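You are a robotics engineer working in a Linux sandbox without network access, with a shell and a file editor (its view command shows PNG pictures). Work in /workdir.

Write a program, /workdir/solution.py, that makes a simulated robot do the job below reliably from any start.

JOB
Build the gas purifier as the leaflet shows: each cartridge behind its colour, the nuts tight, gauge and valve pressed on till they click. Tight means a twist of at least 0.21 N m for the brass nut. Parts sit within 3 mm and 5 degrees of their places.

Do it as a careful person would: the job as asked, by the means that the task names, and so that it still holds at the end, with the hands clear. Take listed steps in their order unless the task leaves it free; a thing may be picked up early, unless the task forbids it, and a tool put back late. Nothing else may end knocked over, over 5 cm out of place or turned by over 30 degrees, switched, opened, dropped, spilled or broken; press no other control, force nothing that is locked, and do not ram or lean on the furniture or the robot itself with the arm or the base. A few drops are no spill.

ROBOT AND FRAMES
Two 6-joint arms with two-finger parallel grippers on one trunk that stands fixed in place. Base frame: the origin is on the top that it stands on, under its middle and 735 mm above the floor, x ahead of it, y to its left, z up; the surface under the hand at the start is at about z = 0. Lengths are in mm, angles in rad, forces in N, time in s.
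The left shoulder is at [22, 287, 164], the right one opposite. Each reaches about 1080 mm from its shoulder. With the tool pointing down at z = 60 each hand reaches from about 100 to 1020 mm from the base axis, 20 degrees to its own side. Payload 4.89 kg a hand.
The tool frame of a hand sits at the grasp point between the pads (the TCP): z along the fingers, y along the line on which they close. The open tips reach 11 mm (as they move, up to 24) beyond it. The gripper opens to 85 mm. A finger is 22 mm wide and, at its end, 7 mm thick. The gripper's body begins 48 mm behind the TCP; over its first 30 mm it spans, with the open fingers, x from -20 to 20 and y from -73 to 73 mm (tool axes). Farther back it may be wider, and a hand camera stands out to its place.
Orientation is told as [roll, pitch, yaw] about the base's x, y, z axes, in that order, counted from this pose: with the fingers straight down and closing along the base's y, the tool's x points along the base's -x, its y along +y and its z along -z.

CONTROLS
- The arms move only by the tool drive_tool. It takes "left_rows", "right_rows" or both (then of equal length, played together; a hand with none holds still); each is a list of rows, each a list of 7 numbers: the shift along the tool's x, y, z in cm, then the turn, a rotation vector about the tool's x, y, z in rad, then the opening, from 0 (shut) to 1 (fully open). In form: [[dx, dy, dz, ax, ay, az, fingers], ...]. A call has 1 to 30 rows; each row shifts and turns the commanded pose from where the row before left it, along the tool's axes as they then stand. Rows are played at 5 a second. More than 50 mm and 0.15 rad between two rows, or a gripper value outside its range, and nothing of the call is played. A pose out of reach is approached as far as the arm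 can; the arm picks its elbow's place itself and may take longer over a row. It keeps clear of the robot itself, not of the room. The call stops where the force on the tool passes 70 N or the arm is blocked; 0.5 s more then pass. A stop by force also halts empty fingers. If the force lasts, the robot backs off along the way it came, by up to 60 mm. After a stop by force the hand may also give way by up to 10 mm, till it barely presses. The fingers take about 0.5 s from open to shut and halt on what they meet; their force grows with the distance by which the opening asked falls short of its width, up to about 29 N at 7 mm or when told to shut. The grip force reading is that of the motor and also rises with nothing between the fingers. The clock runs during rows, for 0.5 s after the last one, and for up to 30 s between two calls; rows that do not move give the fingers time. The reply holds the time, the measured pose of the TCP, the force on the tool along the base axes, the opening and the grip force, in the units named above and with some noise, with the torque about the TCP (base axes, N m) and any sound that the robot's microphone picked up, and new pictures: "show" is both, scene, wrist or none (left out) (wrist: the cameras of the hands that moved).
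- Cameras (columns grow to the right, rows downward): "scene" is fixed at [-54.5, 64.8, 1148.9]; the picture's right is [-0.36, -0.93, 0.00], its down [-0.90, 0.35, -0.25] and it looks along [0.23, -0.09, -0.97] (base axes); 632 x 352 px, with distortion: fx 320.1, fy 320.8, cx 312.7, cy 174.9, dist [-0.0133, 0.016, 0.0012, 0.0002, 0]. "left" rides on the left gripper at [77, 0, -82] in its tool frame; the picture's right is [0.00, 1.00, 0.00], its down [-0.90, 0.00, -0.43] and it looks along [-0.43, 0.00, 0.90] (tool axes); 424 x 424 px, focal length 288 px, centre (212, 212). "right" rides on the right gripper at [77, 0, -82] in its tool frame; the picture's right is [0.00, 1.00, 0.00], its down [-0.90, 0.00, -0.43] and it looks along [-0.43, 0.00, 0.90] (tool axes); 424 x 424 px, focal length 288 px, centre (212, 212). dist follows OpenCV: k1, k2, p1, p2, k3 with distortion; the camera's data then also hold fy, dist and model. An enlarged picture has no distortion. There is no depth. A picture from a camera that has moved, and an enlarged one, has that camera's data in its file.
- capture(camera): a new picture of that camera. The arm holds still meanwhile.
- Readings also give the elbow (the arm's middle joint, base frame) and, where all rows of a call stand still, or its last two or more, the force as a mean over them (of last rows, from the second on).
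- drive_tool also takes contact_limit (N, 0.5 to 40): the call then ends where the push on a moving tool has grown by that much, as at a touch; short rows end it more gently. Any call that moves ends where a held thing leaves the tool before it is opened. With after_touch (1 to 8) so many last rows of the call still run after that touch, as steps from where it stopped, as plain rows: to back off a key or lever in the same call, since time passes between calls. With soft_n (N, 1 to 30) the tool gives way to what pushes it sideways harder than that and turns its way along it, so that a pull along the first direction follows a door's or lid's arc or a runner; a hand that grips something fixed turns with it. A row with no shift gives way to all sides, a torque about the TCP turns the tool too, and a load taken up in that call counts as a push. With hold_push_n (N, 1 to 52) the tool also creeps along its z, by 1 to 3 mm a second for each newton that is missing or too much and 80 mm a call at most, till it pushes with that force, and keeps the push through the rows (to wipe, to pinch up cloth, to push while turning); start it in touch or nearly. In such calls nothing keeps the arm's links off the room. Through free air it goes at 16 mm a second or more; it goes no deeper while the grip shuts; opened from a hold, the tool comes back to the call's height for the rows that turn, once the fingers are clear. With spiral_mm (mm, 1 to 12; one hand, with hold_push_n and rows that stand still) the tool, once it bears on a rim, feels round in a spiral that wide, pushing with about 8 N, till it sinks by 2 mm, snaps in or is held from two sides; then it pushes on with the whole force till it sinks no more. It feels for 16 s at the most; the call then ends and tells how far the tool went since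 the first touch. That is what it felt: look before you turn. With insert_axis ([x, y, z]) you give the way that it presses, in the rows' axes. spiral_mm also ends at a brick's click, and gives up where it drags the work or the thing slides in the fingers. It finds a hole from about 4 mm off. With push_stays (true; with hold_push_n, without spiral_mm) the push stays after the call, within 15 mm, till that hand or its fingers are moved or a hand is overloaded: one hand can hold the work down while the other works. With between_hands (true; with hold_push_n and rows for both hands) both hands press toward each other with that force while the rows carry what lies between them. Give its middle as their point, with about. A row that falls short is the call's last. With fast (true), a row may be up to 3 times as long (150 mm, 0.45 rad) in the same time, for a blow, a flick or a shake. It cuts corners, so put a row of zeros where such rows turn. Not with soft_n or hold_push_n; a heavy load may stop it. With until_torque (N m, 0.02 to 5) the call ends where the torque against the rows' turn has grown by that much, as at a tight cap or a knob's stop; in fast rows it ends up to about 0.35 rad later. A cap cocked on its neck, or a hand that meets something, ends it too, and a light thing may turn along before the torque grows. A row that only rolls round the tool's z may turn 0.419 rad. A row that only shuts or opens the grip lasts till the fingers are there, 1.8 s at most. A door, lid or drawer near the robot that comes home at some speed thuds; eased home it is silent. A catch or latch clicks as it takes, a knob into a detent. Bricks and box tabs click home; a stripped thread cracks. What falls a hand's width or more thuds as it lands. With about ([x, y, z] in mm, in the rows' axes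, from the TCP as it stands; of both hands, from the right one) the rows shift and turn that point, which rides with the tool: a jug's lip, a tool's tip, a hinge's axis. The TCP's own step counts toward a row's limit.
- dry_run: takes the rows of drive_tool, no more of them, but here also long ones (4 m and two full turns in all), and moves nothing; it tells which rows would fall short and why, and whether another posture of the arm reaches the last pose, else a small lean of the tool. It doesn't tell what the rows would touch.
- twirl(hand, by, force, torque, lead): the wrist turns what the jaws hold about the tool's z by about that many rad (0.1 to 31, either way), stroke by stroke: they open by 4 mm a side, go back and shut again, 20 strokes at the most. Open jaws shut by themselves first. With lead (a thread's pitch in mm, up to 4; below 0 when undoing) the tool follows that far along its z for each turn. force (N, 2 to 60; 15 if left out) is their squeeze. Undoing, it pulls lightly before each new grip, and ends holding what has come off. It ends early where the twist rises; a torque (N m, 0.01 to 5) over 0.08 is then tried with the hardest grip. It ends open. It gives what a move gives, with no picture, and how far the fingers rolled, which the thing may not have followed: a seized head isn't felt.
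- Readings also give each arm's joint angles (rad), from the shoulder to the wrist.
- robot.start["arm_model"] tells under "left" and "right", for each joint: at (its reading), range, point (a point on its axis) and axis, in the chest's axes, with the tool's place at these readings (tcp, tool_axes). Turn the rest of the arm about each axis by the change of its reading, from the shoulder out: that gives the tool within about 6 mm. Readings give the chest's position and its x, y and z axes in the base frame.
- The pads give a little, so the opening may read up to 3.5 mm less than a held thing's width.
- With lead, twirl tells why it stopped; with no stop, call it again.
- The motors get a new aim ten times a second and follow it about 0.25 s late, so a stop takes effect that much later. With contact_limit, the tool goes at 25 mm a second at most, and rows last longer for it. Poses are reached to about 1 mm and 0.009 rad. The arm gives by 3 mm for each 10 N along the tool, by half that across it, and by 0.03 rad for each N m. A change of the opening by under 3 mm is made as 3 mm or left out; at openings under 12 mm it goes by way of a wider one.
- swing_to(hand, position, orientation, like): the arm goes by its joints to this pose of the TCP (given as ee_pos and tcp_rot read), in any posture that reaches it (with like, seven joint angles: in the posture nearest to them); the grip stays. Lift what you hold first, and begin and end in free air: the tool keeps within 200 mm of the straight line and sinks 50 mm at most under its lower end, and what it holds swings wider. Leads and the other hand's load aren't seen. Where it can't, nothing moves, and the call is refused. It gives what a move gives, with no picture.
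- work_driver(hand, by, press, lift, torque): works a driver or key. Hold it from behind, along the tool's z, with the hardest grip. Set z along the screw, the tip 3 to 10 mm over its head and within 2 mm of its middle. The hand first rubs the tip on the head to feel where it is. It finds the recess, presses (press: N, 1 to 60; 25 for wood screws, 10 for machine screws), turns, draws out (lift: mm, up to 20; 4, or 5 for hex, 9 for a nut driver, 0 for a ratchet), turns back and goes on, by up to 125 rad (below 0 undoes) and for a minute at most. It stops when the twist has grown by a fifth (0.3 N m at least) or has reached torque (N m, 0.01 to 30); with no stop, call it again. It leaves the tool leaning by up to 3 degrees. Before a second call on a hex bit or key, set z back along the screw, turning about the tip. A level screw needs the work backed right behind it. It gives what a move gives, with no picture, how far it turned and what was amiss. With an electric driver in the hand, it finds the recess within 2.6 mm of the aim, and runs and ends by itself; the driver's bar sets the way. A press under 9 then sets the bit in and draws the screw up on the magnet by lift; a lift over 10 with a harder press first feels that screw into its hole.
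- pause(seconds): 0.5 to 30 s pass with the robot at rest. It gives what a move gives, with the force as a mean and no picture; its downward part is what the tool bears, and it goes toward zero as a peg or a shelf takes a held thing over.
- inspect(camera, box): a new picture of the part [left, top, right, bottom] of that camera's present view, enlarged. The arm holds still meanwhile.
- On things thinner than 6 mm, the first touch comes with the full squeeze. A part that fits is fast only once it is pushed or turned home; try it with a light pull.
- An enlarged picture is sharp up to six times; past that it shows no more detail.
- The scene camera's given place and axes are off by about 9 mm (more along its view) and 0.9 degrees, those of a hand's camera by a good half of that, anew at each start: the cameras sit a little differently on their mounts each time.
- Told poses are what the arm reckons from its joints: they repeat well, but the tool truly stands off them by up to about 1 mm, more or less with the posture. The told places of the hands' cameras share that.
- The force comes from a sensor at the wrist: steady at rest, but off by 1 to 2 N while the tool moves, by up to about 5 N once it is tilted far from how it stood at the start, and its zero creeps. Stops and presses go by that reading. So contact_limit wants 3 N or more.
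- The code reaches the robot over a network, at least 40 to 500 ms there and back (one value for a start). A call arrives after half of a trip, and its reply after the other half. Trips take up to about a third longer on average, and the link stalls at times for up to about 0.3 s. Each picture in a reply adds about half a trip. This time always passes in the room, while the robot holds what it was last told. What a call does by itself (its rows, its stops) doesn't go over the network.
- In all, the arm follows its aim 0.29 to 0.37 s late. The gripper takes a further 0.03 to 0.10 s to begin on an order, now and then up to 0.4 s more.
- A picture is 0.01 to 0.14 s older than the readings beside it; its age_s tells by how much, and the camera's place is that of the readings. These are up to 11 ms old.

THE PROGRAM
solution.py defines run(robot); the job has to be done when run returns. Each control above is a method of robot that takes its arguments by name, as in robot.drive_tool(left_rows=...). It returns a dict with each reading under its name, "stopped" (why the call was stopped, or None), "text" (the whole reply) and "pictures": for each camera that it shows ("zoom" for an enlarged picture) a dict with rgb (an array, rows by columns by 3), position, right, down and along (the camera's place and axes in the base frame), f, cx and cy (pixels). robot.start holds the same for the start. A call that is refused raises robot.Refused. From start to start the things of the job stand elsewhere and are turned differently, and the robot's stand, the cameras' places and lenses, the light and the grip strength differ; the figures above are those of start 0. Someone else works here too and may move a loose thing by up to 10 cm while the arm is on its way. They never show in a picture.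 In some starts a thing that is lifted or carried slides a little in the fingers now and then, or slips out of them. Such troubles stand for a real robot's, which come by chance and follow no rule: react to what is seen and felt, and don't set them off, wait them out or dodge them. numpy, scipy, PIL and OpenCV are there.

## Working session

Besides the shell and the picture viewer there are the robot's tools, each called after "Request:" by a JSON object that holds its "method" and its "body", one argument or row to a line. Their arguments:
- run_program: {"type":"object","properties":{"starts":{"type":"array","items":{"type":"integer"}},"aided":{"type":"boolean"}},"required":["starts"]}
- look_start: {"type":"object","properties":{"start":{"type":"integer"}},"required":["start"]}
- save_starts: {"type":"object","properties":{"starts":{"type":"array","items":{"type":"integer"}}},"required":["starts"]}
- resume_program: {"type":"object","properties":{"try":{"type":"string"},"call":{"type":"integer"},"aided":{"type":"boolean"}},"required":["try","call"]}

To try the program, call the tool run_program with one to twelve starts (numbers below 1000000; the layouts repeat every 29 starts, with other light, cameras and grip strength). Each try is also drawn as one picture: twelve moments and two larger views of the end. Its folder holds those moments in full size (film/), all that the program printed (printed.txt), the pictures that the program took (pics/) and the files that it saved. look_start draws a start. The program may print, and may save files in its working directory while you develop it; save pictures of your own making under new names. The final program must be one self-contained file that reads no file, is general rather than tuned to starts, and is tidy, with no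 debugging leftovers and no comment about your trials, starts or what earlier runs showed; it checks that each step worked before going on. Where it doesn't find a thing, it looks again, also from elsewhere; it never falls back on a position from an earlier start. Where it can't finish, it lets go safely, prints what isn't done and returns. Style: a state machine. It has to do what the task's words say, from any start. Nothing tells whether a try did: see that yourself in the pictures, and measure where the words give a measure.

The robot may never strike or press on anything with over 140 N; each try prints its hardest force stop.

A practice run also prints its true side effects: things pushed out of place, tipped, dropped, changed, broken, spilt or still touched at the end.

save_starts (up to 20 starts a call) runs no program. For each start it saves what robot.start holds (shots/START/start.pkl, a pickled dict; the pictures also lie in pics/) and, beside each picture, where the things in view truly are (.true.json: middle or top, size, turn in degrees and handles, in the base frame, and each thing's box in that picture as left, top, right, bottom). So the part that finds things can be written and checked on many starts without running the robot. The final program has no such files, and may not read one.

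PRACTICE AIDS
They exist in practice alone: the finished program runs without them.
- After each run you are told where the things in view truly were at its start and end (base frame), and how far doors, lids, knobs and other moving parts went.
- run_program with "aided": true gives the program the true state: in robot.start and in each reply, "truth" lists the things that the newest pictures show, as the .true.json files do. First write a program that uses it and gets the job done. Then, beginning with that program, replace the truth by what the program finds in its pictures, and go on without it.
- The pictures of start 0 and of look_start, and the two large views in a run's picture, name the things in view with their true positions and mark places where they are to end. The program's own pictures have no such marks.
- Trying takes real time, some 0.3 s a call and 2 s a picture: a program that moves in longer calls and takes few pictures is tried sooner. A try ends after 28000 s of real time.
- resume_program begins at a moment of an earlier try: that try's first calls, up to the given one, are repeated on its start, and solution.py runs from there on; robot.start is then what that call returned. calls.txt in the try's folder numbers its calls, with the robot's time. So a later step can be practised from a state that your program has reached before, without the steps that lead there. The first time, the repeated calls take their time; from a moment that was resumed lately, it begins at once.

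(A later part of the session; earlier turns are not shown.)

Request:
{"method": "run_program", "body": {
  "starts": [226,284,313,342,236,237,238,240,241,243],
  "aided": true
}}

```text
start 226: the program ran to its end; ended at 1362 s after 568 calls; force stops 0; side effects: none; picture: runs/043_start226/film.png
truly, at the start (base frame, mm): drying cartridge middle [220.0, 6.0, 42.0], turned 22.0 degrees; column sleeve middle [368.0, -251.0, 50.0], turned -8.0 degrees; column lid middle [578.0, 412.0, 11.0], turned 152.0 degrees; oxygen cartridge middle [250.0, -179.0, 42.0], turned -82.0 degrees; column sleeve middle [534.0, 13.0, 50.0], turned 102.0 degrees; column lid middle [582.0, 581.0, 11.0], turned 39.0 degrees; carbon cartridge middle [292.0, 17.0, 42.0], turned 77.0 degrees; column sleeve middle [388.0, -104.0, 50.0], turned 82.0 degrees; column lid middle [908.0, 406.0, 11.0], turned 32.0 degrees; brass nut middle [663.0, 201.0, 9.0], turned 82.0 degrees; brass nut middle [751.0, 197.0, 9.0], turned -170.0 degrees; brass nut middle [847.0, 314.0, 9.0], turned 28.0 degrees; pressure gauge middle [625.0, 355.0, 18.0], turned 44.0 degrees; relief valve middle [695.0, 450.0, 14.0], turned 80.0 degrees; purifier leaflet middle [279.0, 334.0, 133.0], turned 53.0 degrees
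truly, at the end (base frame, mm): drying cartridge middle [414.0, 137.0, 80.0], turned 22.0 degrees; column sleeve middle [415.0, 137.0, 80.0], turned 6.0 degrees; column lid middle [414.0, 137.0, 133.0], turned -88.0 degrees; oxygen cartridge middle [470.0, 194.0, 80.0], turned -68.0 degrees; column sleeve middle [528.0, 250.0, 80.0], turned 147.0 degrees; column lid middle [471.0, 194.0, 133.0], turned 25.0 degrees; carbon cartridge middle [527.0, 250.0, 80.0], turned 77.0 degrees; column sleeve middle [472.0, 194.0, 80.0], turned 97.0 degrees; column lid middle [527.0, 250.0, 133.0], turned 32.0 degrees; brass nut middle [528.0, 250.0, 152.0], turned 78.0 degrees; brass nut middle [471.0, 194.0, 152.0], turned 135.0 degrees; brass nut middle [414.0, 137.0, 152.0], turned -45.0 degrees; pressure gauge middle [488.0, 120.0, 53.0], turned 162.0 degrees; relief valve middle [545.0, 177.0, 55.0], turned 121.0 degrees
carry: the sleeve has shifted in the fingers
the left arm cannot get out of the way
The purifier is built.

start 284: the program ran to its end; ended at 1558 s after 634 calls; force stops 0; side effects: none; picture: runs/043_start284/film.png
truly, at the start (base frame, mm): drying cartridge middle [220.0, 6.0, 42.0], turned 22.0 degrees; column lid middle [578.0, 412.0, 11.0], turned 152.0 degrees; oxygen cartridge middle [250.0, -179.0, 42.0], turned -82.0 degrees; column sleeve middle [534.0, 13.0, 50.0], turned 102.0 degrees; column lid middle [582.0, 581.0, 11.0], turned 39.0 degrees; carbon cartridge middle [292.0, 17.0, 42.0], turned 77.0 degrees; column sleeve middle [388.0, -104.0, 50.0], turned 82.0 degrees; column lid middle [908.0, 406.0, 11.0], turned 32.0 degrees; brass nut middle [663.0, 201.0, 9.0], turned 82.0 degrees; brass nut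 middle [751.0, 197.0, 9.0], turned -170.0 degrees; brass nut middle [847.0, 314.0, 9.0], turned 28.0 degrees; pressure gauge middle [625.0, 355.0, 18.0], turned 44.0 degrees; relief valve middle [695.0, 450.0, 14.0], turned 80.0 degrees; purifier leaflet middle [279.0, 334.0, 133.0], turned 53.0 degrees
truly, at the end (base frame, mm): drying cartridge middle [414.0, 137.0, 80.0], turned 22.0 degrees; column sleeve middle [415.0, 138.0, 80.0], turned 37.0 degrees; column lid middle [414.0, 137.0, 133.0], turned -89.0 degrees; oxygen cartridge middle [472.0, 194.0, 80.0], turned -67.0 degrees; column sleeve middle [527.0, 251.0, 80.0], turned 116.0 degrees; column lid middle [471.0, 193.0, 133.0], turned 9.0 degrees; carbon cartridge middle [528.0, 251.0, 80.0], turned 77.0 degrees; column sleeve middle [471.0, 194.0, 80.0], turned 96.0 degrees; column lid middle [527.0, 250.0, 133.0], turned -86.0 degrees; brass nut middle [528.0, 250.0, 152.0], turned 73.0 degrees; brass nut middle [471.0, 194.0, 152.0], turned 132.0 degrees; brass nut middle [414.0, 137.0, 152.0], turned -51.0 degrees; pressure gauge middle [488.0, 120.0, 53.0], turned 164.0 degrees; relief valve middle [545.0, 177.0, 55.0], turned 121.0 degrees
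carry: the lid slipped out of the fingers
grasp: the lid slipped out of the fingers
return_leaflet: the right arm was stopped: stopped in row 18 (right hand): the held thing left the tool; the commanded pose is now the measured one
return_leaflet: the leaflet slipped out of the fingers
The purifier is built.

start 313: the program ran to its end; ended at 1511 s after 556 calls; force stops 0; side effects: none; picture: runs/043_start313/film.png
truly, at the start (base frame, mm): drying cartridge middle [220.0, 6.0, 42.0], turned 22.0 degrees; column sleeve middle [368.0, -251.0, 50.0], turned -8.0 degrees; column lid middle [578.0, 412.0, 11.0], turned 152.0 degrees; oxygen cartridge middle [250.0, -179.0, 42.0], turned -82.0 degrees; column sleeve middle [534.0, 13.0, 50.0], turned 102.0 degrees; column lid middle [582.0, 581.0, 11.0], turned 39.0 degrees; carbon cartridge middle [292.0, 17.0, 42.0], turned 77.0 degrees; column sleeve middle [388.0, -104.0, 50.0], turned 82.0 degrees; column lid middle [908.0, 406.0, 11.0], turned 32.0 degrees; brass nut middle [663.0, 201.0, 9.0], turned 82.0 degrees; brass nut middle [751.0, 197.0, 9.0], turned -170.0 degrees; brass nut middle [847.0, 314.0, 9.0], turned 28.0 degrees; pressure gauge middle [625.0, 355.0, 18.0], turned 44.0 degrees; relief valve middle [695.0, 450.0, 14.0], turned 80.0 degrees; purifier leaflet middle [279.0, 334.0, 133.0], turned 53.0 degrees
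truly, at the end (base frame, mm): drying cartridge middle [414.0, 137.0, 80.0], turned -8.0 degrees; column sleeve middle [414.0, 137.0, 80.0], turned 6.0 degrees; column lid middle [414.0, 137.0, 133.0], turned -89.0 degrees; oxygen cartridge middle [471.0, 194.0, 80.0], turned -67.0 degrees; column sleeve middle [527.0, 250.0, 80.0], turned 117.0 degrees; column lid middle [471.0, 194.0, 133.0], turned 24.0 degrees; carbon cartridge middle [528.0, 249.0, 80.0], turned 78.0 degrees; column sleeve middle [471.0, 193.0, 80.0], turned 127.0 degrees; column lid middle [528.0, 250.0, 133.0], turned 31.0 degrees; brass nut middle [528.0, 250.0, 152.0], turned 75.0 degrees; brass nut middle [471.0, 194.0, 152.0], turned 130.0 degrees; brass nut middle [414.0, 137.0, 152.0], turned -51.0 degrees; pressure gauge middle [488.0, 120.0, 53.0], turned 164.0 degrees; relief valve middle [545.0, 177.0, 55.0], turned 148.0 degrees
the left arm cannot get out of the way
The purifier is built.

start 342: the program ran to its end; ended at 1315 s after 534 calls; force stops 0; side effects: none; picture: runs/043_start342/film.png
truly, at the start (base frame, mm): drying cartridge middle [220.0, 6.0, 42.0], turned 22.0 degrees; column sleeve middle [368.0, -251.0, 50.0], turned -8.0 degrees; column lid middle [578.0, 412.0, 11.0], turned 152.0 degrees; oxygen cartridge middle [250.0, -179.0, 42.0], turned -82.0 degrees; column sleeve middle [534.0, 13.0, 50.0], turned 102.0 degrees; column lid middle [582.0, 581.0, 11.0], turned 39.0 degrees; carbon cartridge middle [292.0, 17.0, 42.0], turned 77.0 degrees; column sleeve middle [388.0, -104.0, 50.0], turned 82.0 degrees; column lid middle [908.0, 406.0, 11.0], turned 32.0 degrees; brass nut middle [663.0, 201.0, 9.0], turned 82.0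 degrees; brass nut middle [751.0, 197.0, 9.0], turned -170.0 degrees; brass nut middle [847.0, 314.0, 9.0], turned 28.0 degrees; pressure gauge middle [625.0, 355.0, 18.0], turned 44.0 degrees; relief valve middle [695.0, 450.0, 14.0], turned 80.0 degrees; purifier leaflet middle [279.0, 334.0, 133.0], turned 53.0 degrees
truly, at the end (base frame, mm): drying cartridge middle [414.0, 137.0, 80.0], turned 22.0 degrees; column sleeve middle [415.0, 137.0, 80.0], turned 37.0 degrees; column lid middle [414.0, 137.0, 133.0], turned -88.0 degrees; oxygen cartridge middle [471.0, 193.0, 80.0], turned -67.0 degrees; column sleeve middle [528.0, 250.0, 80.0], turned 117.0 degrees; column lid middle [528.0, 250.0, 133.0], turned 9.0 degrees; carbon cartridge middle [528.0, 250.0, 80.0], turned 77.0 degrees; column sleeve middle [471.0, 193.0, 80.0], turned 97.0 degrees; column lid middle [471.0, 193.0, 133.0], turned 32.0 degrees; brass nut middle [528.0, 250.0, 152.0], turned 74.0 degrees; brass nut middle [471.0, 194.0, 152.0], turned 132.0 degrees; brass nut middle [414.0, 137.0, 152.0], turned -51.0 degrees; pressure gauge middle [488.0, 120.0, 53.0], turned 163.0 degrees; relief valve middle [545.0, 176.0, 55.0], turned 105.0 degrees
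the left arm cannot get out of the way
The purifier is built.

start 236: the program ran to its end; ended at 1318 s after 568 calls; force stops 0; side effects: none; picture: runs/043_start236/film.png
truly, at the start (base frame, mm): drying cartridge middle [307.0, 149.0, 42.0], turned -67.0 degrees; column sleeve middle [117.0, 79.0, 50.0], turned -109.0 degrees; column lid middle [398.0, -153.0, 11.0], turned -141.0 degrees; oxygen cartridge middle [167.0, 179.0, 42.0], turned 77.0 degrees; column sleeve middle [409.0, 72.0, 50.0], turned 20.0 degrees; column lid middle [346.0, -389.0, 11.0], turned -162.0 degrees; carbon cartridge middle [216.0, 122.0, 42.0], turned -128.0 degrees; column sleeve middle [501.0, 99.0, 50.0], turned -157.0 degrees; column lid middle [425.0, -452.0, 11.0], turned 4.0 degrees; brass nut middle [197.0, -293.0, 9.0], turned -120.0 degrees; brass nut middle [195.0, -467.0, 9.0], turned -138.0 degrees; pressure gauge middle [399.0, -300.0, 18.0], turned -106.0 degrees; relief valve middle [256.0, -325.0, 20.0], turned -96.0 degrees; purifier leaflet middle [565.0, -181.0, 133.0], turned -93.0 degrees
truly, at the end (base frame, mm): drying cartridge middle [303.0, -41.0, 80.0], turned -82.0 degrees; column sleeve middle [304.0, -41.0, 80.0], turned -139.0 degrees; column lid middle [304.0, -200.0, 133.0], turned 114.0 degrees; oxygen cartridge middle [304.0, -120.0, 80.0], turned 62.0 degrees; column sleeve middle [303.0, -120.0, 80.0], turned 35.0 degrees; column lid middle [304.0, -40.0, 133.0], turned -118.0 degrees; carbon cartridge middle [305.0, -199.0, 80.0], turned -158.0 degrees; column sleeve middle [304.0, -199.0, 80.0], turned -172.0 degrees; column lid middle [304.0, -120.0, 133.0], turned 94.0 degrees; brass nut middle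 [304.0, -200.0, 152.0], turned 88.0 degrees; brass nut middle [304.0, -120.0, 152.0], turned 130.0 degrees; brass nut middle [304.0, -40.0, 152.0], turned -126.0 degrees; pressure gauge middle [240.0, -80.0, 53.0], turned -107.0 degrees; relief valve middle [241.0, -160.0, 55.0], turned -96.0 degrees
truly, parts that move: brown sample box lid flap turns from 90 (shut) to 0 (open) degrees: 0 at the start, 0 to 0 on the way, 0 at the end
The purifier is built.

start 237: the program ran to its end; ended at 1321 s after 528 calls; force stops 0; side effects: none; picture: runs/043_start237/film.png
truly, at the start (base frame, mm): drying cartridge middle [187.0, 90.0, 42.0], turned 63.0 degrees; column sleeve middle [439.0, 57.0, 50.0], turned -168.0 degrees; column lid middle [322.0, -414.0, 11.0], turned 16.0 degrees; oxygen cartridge middle [282.0, 256.0, 42.0], turned 107.0 degrees; column sleeve middle [401.0, 180.0, 50.0], turned -8.0 degrees; column lid middle [427.0, -40.0, 11.0], turned 121.0 degrees; carbon cartridge middle [286.0, 137.0, 42.0], turned -70.0 degrees; column sleeve middle [160.0, 287.0, 50.0], turned 17.0 degrees; column lid middle [192.0, -342.0, 11.0], turned 12.0 degrees; brass nut middle [339.0, -300.0, 9.0], turned -84.0 degrees; brass nut middle [192.0, -257.0, 9.0], turned -63.0 degrees; pressure gauge middle [447.0, -254.0, 18.0], turned 165.0 degrees; relief valve middle [507.0, -271.0, 20.0], turned -64.0 degrees; purifier leaflet middle [605.0, -22.0, 133.0], turned -91.0 degrees; pellet case middle [620.0, -470.0, 9.0], turned -8.0 degrees; brown sample box lid flap middle [704.0, -520.0, 2.0], turned to 0.0 degrees (shut 90.0, open 0.0)
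truly, at the end (base frame, mm): drying cartridge middle [304.0, 9.0, 80.0], turned 48.0 degrees; column sleeve middle [304.0, -150.0, 80.0], turned -153.0 degrees; column lid middle [304.0, -149.0, 133.0], turned -31.0 degrees; oxygen cartridge middle [304.0, -71.0, 80.0], turned 136.0 degrees; column sleeve middle [304.0, 11.0, 80.0], turned -8.0 degrees; column lid middle [304.0, 10.0, 133.0], turned 105.0 degrees; carbon cartridge middle [305.0, -151.0, 80.0], turned -116.0 degrees; column sleeve middle [305.0, -70.0, 80.0], turned -43.0 degrees; column lid middle [304.0, -70.0, 133.0], turned 42.0 degrees; brass nut middle [304.0, 10.0, 152.0], turned -44.0 degrees; brass nut middle [304.0, -150.0, 152.0], turned -113.0 degrees; brass nut middle [304.0, -70.0, 152.0], turned 92.0 degrees; pressure gauge middle [240.0, -30.0, 53.0], turned 165.0 degrees; relief valve middle [241.0, -110.0, 55.0], turned -109.0 degrees
truly, parts that move: brown sample box lid flap turns from 90 (shut) to 0 (open) degrees: 0 at the start, 0 to 0 on the way, 0 at the end
The purifier is built.

start 238: the program ran to its end; ended at 1219 s after 498 calls; force stops 0; side effects: none; picture: runs/043_start238/film.png
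truly, at the start (base frame, mm): drying cartridge middle [151.0, 267.0, 42.0], turned -96.0 degrees; column sleeve middle [371.0, 319.0, 50.0], turned -22.0 degrees; column lid middle [63.0, -252.0, 11.0], turned -112.0 degrees; oxygen cartridge middle [241.0, 327.0, 42.0], turned 130.0 degrees; column sleeve middle [237.0, 516.0, 50.0], turned 111.0 degrees; column lid middle [416.0, -29.0, 11.0], turned 155.0 degrees; carbon cartridge middle [175.0, 139.0, 42.0], turned -72.0 degrees; column sleeve middle [413.0, 172.0, 50.0], turned -126.0 degrees; column lid middle [233.0, -446.0, 11.0], turned 9.0 degrees; brass nut middle [335.0, -158.0, 9.0], turned 129.0 degrees; brass nut middle [129.0, -134.0, 9.0], turned -93.0 degrees; brass nut middle [170.0, -216.0, 9.0], turned -62.0 degrees; pressure gauge middle [395.0, -192.0, 18.0], turned -87.0 degrees; relief valve middle [468.0, -226.0, 20.0], turned -109.0 degrees; purifier leaflet middle [591.0, 42.0, 133.0], turned -90.0 degrees
truly, at the end (base frame, mm): drying cartridge middle [305.0, 110.0, 80.0], turned -170.0 degrees; column sleeve middle [304.0, 110.0, 80.0], turned -37.0 degrees; column lid middle [304.0, -50.0, 133.0], turned -128.0 degrees; oxygen cartridge middle [304.0, 30.0, 80.0], turned 99.0 degrees; column sleeve middle [304.0, -50.0, 80.0], turned 96.0 degrees; column lid middle [304.0, 30.0, 133.0], turned 155.0 degrees; carbon cartridge middle [303.0, -50.0, 80.0], turned -117.0 degrees; column sleeve middle [304.0, 31.0, 80.0], turned -111.0 degrees; column lid middle [304.0, 109.0, 133.0], turned 69.0 degrees; brass nut middle [304.0, 30.0, 152.0], turned 6.0 degrees; brass nut middle [304.0, 110.0, 152.0], turned -147.0 degrees; brass nut middle [304.0, -50.0, 152.0], turned -93.0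 degrees; pressure gauge middle [240.0, 70.0, 53.0], turned -102.0 degrees; relief valve middle [240.0, -10.0, 55.0], turned -110.0 degrees
The purifier is built.

start 240: the program ran to its end; ended at 1599 s after 571 calls; force stops 0; side effects: none; picture: runs/043_start240/film.png
truly, at the start (base frame, mm): drying cartridge middle [268.0, 171.0, 42.0], turned 11.0 degrees; column sleeve middle [343.0, 70.0, 50.0], turned 79.0 degrees; column lid middle [525.0, -289.0, 11.0], turned -87.0 degrees; oxygen cartridge middle [228.0, 268.0, 42.0], turned -104.0 degrees; column sleeve middle [113.0, 93.0, 50.0], turned 37.0 degrees; column lid middle [135.0, -72.0, 11.0], turned -47.0 degrees; carbon cartridge middle [172.0, 4.0, 42.0], turned 89.0 degrees; column sleeve middle [269.0, 350.0, 50.0], turned -52.0 degrees; column lid middle [169.0, -552.0, 11.0], turned -139.0 degrees; brass nut middle [122.0, -290.0, 9.0], turned -99.0 degrees; brass nut middle [252.0, -345.0, 9.0], turned -54.0 degrees; brass nut middle [380.0, -327.0, 9.0], turned 76.0 degrees; pressure gauge middle [420.0, -267.0, 18.0], turned 48.0 degrees; relief valve middle [373.0, -429.0, 20.0], turned -100.0 degrees; purifier leaflet middle [573.0, 10.0, 133.0], turned -86.0 degrees
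truly, at the end (base frame, mm): drying cartridge middle [304.0, -40.0, 80.0], turned -5.0 degrees; column sleeve middle [304.0, -199.0, 80.0], turned 94.0 degrees; column lid middle [304.0, -119.0, 133.0], turned -58.0 degrees; oxygen cartridge middle [304.0, -119.0, 80.0], turned -140.0 degrees; column sleeve middle [305.0, -40.0, 80.0], turned -54.0 degrees; column lid middle [305.0, -200.0, 133.0], turned -78.0 degrees; carbon cartridge middle [304.0, -201.0, 80.0], turned 14.0 degrees; column sleeve middle [304.0, -120.0, 80.0], turned -68.0 degrees; column lid middle [304.0, -40.0, 133.0], turned -61.0 degrees; brass nut middle [304.0, -120.0, 152.0], turned 142.0 degrees; brass nut middle [304.0, -200.0, 152.0], turned -89.0 degrees; brass nut middle [304.0, -40.0, 152.0], turned 48.0 degrees; pressure gauge middle [240.0, -80.0, 53.0], turned -28.0 degrees; relief valve middle [241.0, -160.0, 56.0], turned -70.0 degrees
grasp: the oxygen cartridge slipped out of the fingers
grasp: the sleeve slipped out of the fingers
carry: the sleeve slipped out of the fingers
The purifier is built.

start 241: the program ran to its end; ended at 1489 s after 617 calls; force stops 0; side effects: none; picture: runs/043_start241/film.png
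truly, at the start (base frame, mm): drying cartridge middle [192.0, 35.0, 42.0], turned -58.0 degrees; column sleeve middle [73.0, -92.0, 50.0], turned -179.0 degrees; column lid middle [168.0, -34.0, 11.0], turned -21.0 degrees; oxygen cartridge middle [311.0, 265.0, 42.0], turned 56.0 degrees; column sleeve middle [306.0, 90.0, 50.0], turned 54.0 degrees; column lid middle [501.0, -409.0, 11.0], turned -128.0 degrees; carbon cartridge middle [216.0, 96.0, 42.0], turned -83.0 degrees; column sleeve middle [400.0, 26.0, 50.0], turned -168.0 degrees; column lid middle [379.0, -218.0, 11.0], turned -140.0 degrees; brass nut middle [118.0, -222.0, 9.0], turned -62.0 degrees; brass nut middle [239.0, -390.0, 9.0], turned -118.0 degrees; brass nut middle [290.0, -477.0, 9.0], turned -125.0 degrees; pressure gauge middle [311.0, -342.0, 18.0], turned -122.0 degrees; relief valve middle [323.0, -409.0, 14.0], turned 163.0 degrees; pellet case middle [620.0, -520.0, 9.0], turned -8.0 degrees; brown sample box lid flap middle [705.0, -570.0, 2.0], turned to 0.0 degrees (shut 90.0, open 0.0)
truly, at the end (base frame, mm): drying cartridge middle [305.0, -40.0, 80.0], turned -73.0 degrees; column sleeve middle [304.0, -39.0, 80.0], turned 151.0 degrees; column lid middle [304.0, -200.0, 133.0], turned 27.0 degrees; oxygen cartridge middle [304.0, -120.0, 80.0], turned 72.0 degrees; column sleeve middle [305.0, -120.0, 80.0], turned 54.0 degrees; column lid middle [304.0, -40.0, 133.0], turned -38.0 degrees; carbon cartridge middle [303.0, -199.0, 80.0], turned -155.0 degrees; column sleeve middle [305.0, -200.0, 80.0], turned -172.0 degrees; column lid middle [304.0, -120.0, 133.0], turned 156.0 degrees; brass nut middle [304.0, -40.0, 152.0], turned -88.0 degrees; brass nut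 middle [304.0, -120.0, 152.0], turned 40.0 degrees; brass nut middle [304.0, -200.0, 152.0], turned -95.0 degrees; pressure gauge middle [240.0, -80.0, 53.0], turned -62.0 degrees; relief valve middle [241.0, -160.0, 55.0], turned 179.0 degrees
truly, parts that move: brown sample box lid flap turns from 90 (shut) to 0 (open) degrees: 0 at the start, 0 to 0 on the way, 0 at the end
grasp: the lid slipped out of the fingers
The purifier is built.

start 243: the program ran to its end; ended at 1473 s after 611 calls; force stops 0; side effects: none; picture: runs/043_start243/film.png
truly, at the start (base frame, mm): drying cartridge middle [103.0, 243.0, 42.0], turned -104.0 degrees; column sleeve middle [404.0, 115.0, 50.0], turned 167.0 degrees; column lid middle [323.0, -276.0, 11.0], turned 107.0 degrees; oxygen cartridge middle [334.0, 333.0, 42.0], turned -126.0 degrees; column sleeve middle [442.0, 321.0, 50.0], turned -90.0 degrees; column lid middle [157.0, -304.0, 11.0], turned -78.0 degrees; carbon cartridge middle [357.0, 229.0, 42.0], turned 18.0 degrees; column sleeve middle [132.0, 62.0, 50.0], turned 117.0 degrees; brass nut middle [195.0, -140.0, 9.0], turned -53.0 degrees; brass nut middle [191.0, -207.0, 9.0], turned -98.0 degrees; brass nut middle [230.0, -318.0, 9.0], turned -105.0 degrees; pressure gauge middle [313.0, -195.0, 18.0], turned 12.0 degrees; relief valve middle [397.0, -152.0, 20.0], turned -126.0 degrees; pellet case middle [620.0, -370.0, 9.0], turned -8.0 degrees; brown sample box right lid wing middle [792.0, -325.0, 2.0], turned to 0.0 degrees (shut 90.0, open 0.0); brown sample box lid flap middle [705.0, -420.0, 2.0], turned to 0.0 degrees (shut 90.0, open 0.0)
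truly, at the end (base frame, mm): drying cartridge middle [304.0, 109.0, 80.0], turned -164.0 degrees; column sleeve middle [304.0, 30.0, 80.0], turned -178.0 degrees; column lid middle [304.0, 30.0, 133.0], turned 121.0 degrees; oxygen cartridge middle [303.0, 30.0, 80.0], turned -141.0 degrees; column sleeve middle [305.0, 110.0, 80.0], turned -90.0 degrees; column lid middle [304.0, -50.0, 133.0], turned 62.0 degrees; carbon cartridge middle [304.0, -50.0, 80.0], turned -26.0 degrees; column sleeve middle [304.0, -50.0, 80.0], turned 98.0 degrees; column lid middle [304.0, 110.0, 133.0], turned -178.0 degrees; brass nut middle [304.0, 110.0, 152.0], turned -74.0 degrees; brass nut middle [304.0, 30.0, 152.0], turned -121.0 degrees; brass nut middle [304.0, -50.0, 152.0], turned 71.0 degrees; pressure gauge middle [240.0, 70.0, 53.0], turned -2.0 degrees; relief valve middle [240.0, -10.0, 55.0], turned -121.0 degrees
truly, parts that move: brown sample box right lid wing turns from 90 (shut) to 0 (open) degrees: 0 at the start, 0 to 0 on the way, 0 at the end; brown sample box lid flap turns from 90 (shut) to 0 (open) degrees: 0 at the start, 0 to 0 on the way, 0 at the end
carry: the brass nut slipped out of the fingers
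The purifier is built.
```

```bash
cd /workdir; for s in 226 284 313 342; do echo == $s; grep -n -E "leaflet|look_round|withdraw|TROUBLE|survey" runs/043_start$s/log.txt | cut -c1-420; tail -8 runs/043_start$s/log.txt | cut -c1-300; done
```

```text
== 226
1:0 t0 s0 survey>CHOOSE cpu28 views 15 man [470.21, 192.9, 2.36] boards [([352.0, 276.0], 2.49)] sleeve[533.8, 13.5, 0.0] lid[576.5, 410.6, 0.0] carbon[290.5, 16.5, 0.0] nut[663.3, 200.7, 0.0] oxygen[248.0, -180.0, 0.0] lid[903.5, 404.2, 0.0] lid[580.0, 580.2, 0.0] nut[750.6, 196.7, 0.0] sleeve[386.8, -103.5, 0.0] nut[846.1, 312.7, 0.0] sleeve[367.0, -252.7, 0.0] drying[218.5, 6.0, 0.0] gauge[624.0, 353.0, 0.0] valve
52:161 t280 carry TROUBLE the sleeve has shifted in the fingers
115:263 t434 s78 lift_leaflet>LOOK_ROUND cpu0 
116:272 t489 s78 look_round>CHOOSE cpu2 boards [([352.0, 276.0], 2.49, 214.0), ([226.0, 832.0], 3.92, 214.0)]
247:558 t1328 s133 return_leaflet>CHOOSE cpu0 
249:567 t1357 s133 withdraw>DONE cpu0 
554 t1325 s132 release>VERIFY cpu0 
       s132 measure_seated d[0.2, -0.0, -0.1] ax[0.0, 0.0, 0.0] sh0.88 err [-0.7, -0.0, -1.1] tilt 1 | err [-0.5, -0.1, -1.2] tilt 1
556 t1327 s132 verify>CHOOSE cpu0 
558 t1328 s133 choose>RETURN_LEAFLET cpu0 
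558 t1328 s133 return_leaflet>CHOOSE cpu0 
567 t1357 s133 choose>WITHDRAW cpu0 
567 t1357 s133 withdraw>DONE cpu0 
rss 1153 cpu 150
== 284
1:0 t0 s0 survey>CHOOSE cpu29 views 15 man [470.46, 192.9, 2.36] boards [([348.0, 273.0], 2.5)] sleeve[533.8, 13.5, 0.0] lid[576.5, 409.8, 0.0] carbon[292.0, 16.5, 0.0] nut[663.3, 200.7, 0.0] lid[580.5, 578.6, 0.0] oxygen[249.5, -180.0, 0.0] nut[751.3, 196.0, 0.0] sleeve[387.7, -103.2, 0.0] drying[220.0, 6.0, 0.0] lid[904.2, 404.2, 0.0] gauge[624.0, 354.5, 0.0] nut[846.6, 312.7, 0.0] valve[693.7, 470.2, 11.5][-0.0, -
103:239 t424 s73 lift_leaflet>LOOK_ROUND cpu0 
104:248 t480 s73 look_round>CHOOSE cpu2 boards [([348.0, 273.0], 2.5, 214.0), ([227.0, 829.0], 3.93, 214.0)]
111:280 t521 carry TROUBLE the lid slipped out of the fingers
162:381 t682 grasp TROUBLE the lid slipped out of the fingers
284:628 t1537 return_leaflet TROUBLE the right arm was stopped: stopped in row 18 (right hand): the held thing left the tool; the commanded pose is now the measured one
287:632 t1553 return_leaflet TROUBLE the leaflet slipped out of the fingers
290:632 t1553 s152 withdraw>DONE cpu0 
628 t1537 return_leaflet TROUBLE the right arm was stopped: stopped in row 18 (right hand): the held thing left the tool; the commanded pose is now the measured one
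632 t1553 s152 recover>CHOOSE cpu0 
632 t1553 s152 choose>RETURN_LEAFLET cpu0 
632 t1553 return_leaflet TROUBLE the leaflet slipped out of the fingers
632 t1553 s152 recover>CHOOSE cpu0 
632 t1553 s152 choose>WITHDRAW cpu0 
632 t1553 s152 withdraw>DONE cpu0 
rss 1158 cpu 160
== 313
1:0 t0 s0 survey>CHOOSE cpu27 views 15 man [469.82, 192.69, 2.36] boards [([350.0, 276.0], 2.5)] sleeve[533.8, 12.0, 0.0] lid[575.6, 410.6, 0.0] carbon[292.0, 16.5, 0.0] oxygen[248.0, -180.0, 0.0] nut[662.1, 200.7, 0.0] lid[904.2, 404.2, 0.0] lid[580.4, 576.2, 0.0] nut[750.1, 196.7, 0.0] sleeve[386.2, -104.5, 0.0] nut[846.1, 313.4, 0.0] sleeve[367.0, -252.7, 0.0] drying[218.5, 4.5, 0.0] gauge[624.5, 353.0, 0.0] missi
108:254 t506 s77 lift_leaflet>LOOK_ROUND cpu0 
109:263 t563 s77 look_round>CHOOSE cpu2 boards [([350.0, 276.0], 2.5, 214.0), ([223.0, 833.0], 3.92, 214.0)]
240:544 t1472 s132 return_leaflet>CHOOSE cpu0 
242:555 t1506 s132 withdraw>DONE cpu0 
540 t1467 s131 release>VERIFY cpu0 
       s131 measure_seated d[-0.1, -0.1, 0.6] ax[0.0, 0.0, 0.0] sh0.96 err [-0.7, -0.4, -1.4] tilt 0 | err [-0.8, -0.5, -0.9] tilt 0
542 t1470 s131 verify>CHOOSE cpu0 
544 t1472 s132 choose>RETURN_LEAFLET cpu0 
544 t1472 s132 return_leaflet>CHOOSE cpu0 
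555 t1506 s132 choose>WITHDRAW cpu0 
555 t1506 s132 withdraw>DONE cpu0 
rss 1227 cpu 142
== 342
1:0 t0 s0 survey>CHOOSE cpu29 views 15 man [470.27, 192.96, 2.36] boards [([348.0, 271.0], 2.49)] sleeve[533.7, 12.2, 0.0] lid[575.5, 409.8, 0.0] nut[663.3, 200.0, 0.0] carbon[290.5, 16.5, 0.0] lid[580.0, 578.8, 0.0] oxygen[249.5, -180.0, 0.0] nut[751.3, 196.7, 0.0] drying[220.0, 6.0, 0.0] nut[846.1, 312.7, 0.0] lid[904.2, 404.2, 0.0] sleeve[386.8, -103.5, 0.0] gauge[624.0, 354.5, 0.0] sleeve[367.7, -251.3, 0.0] valv
103:248 t404 s73 lift_leaflet>LOOK_ROUND cpu0 
104:257 t460 s73 look_round>CHOOSE cpu2 boards [([348.0, 271.0], 2.49, 214.0), ([226.0, 830.0], 3.93, 214.0)]
235:524 t1280 s128 return_leaflet>CHOOSE cpu0 
237:533 t1310 s128 withdraw>DONE cpu0 
520 t1276 s127 release>VERIFY cpu0 
       s127 measure_seated d[-0.3, -0.4, 0.3] ax[0.0, 0.0, 0.0] sh0.89 err [-0.5, 0.6, -1.4] tilt 1 | err [-0.8, 0.2, -1.1] tilt 1
522 t1279 s127 verify>CHOOSE cpu0 
524 t1280 s128 choose>RETURN_LEAFLET cpu0 
524 t1280 s128 return_leaflet>CHOOSE cpu0 
533 t1310 s128 choose>WITHDRAW cpu0 
533 t1310 s128 withdraw>DONE cpu0 
rss 1160 cpu 141
```

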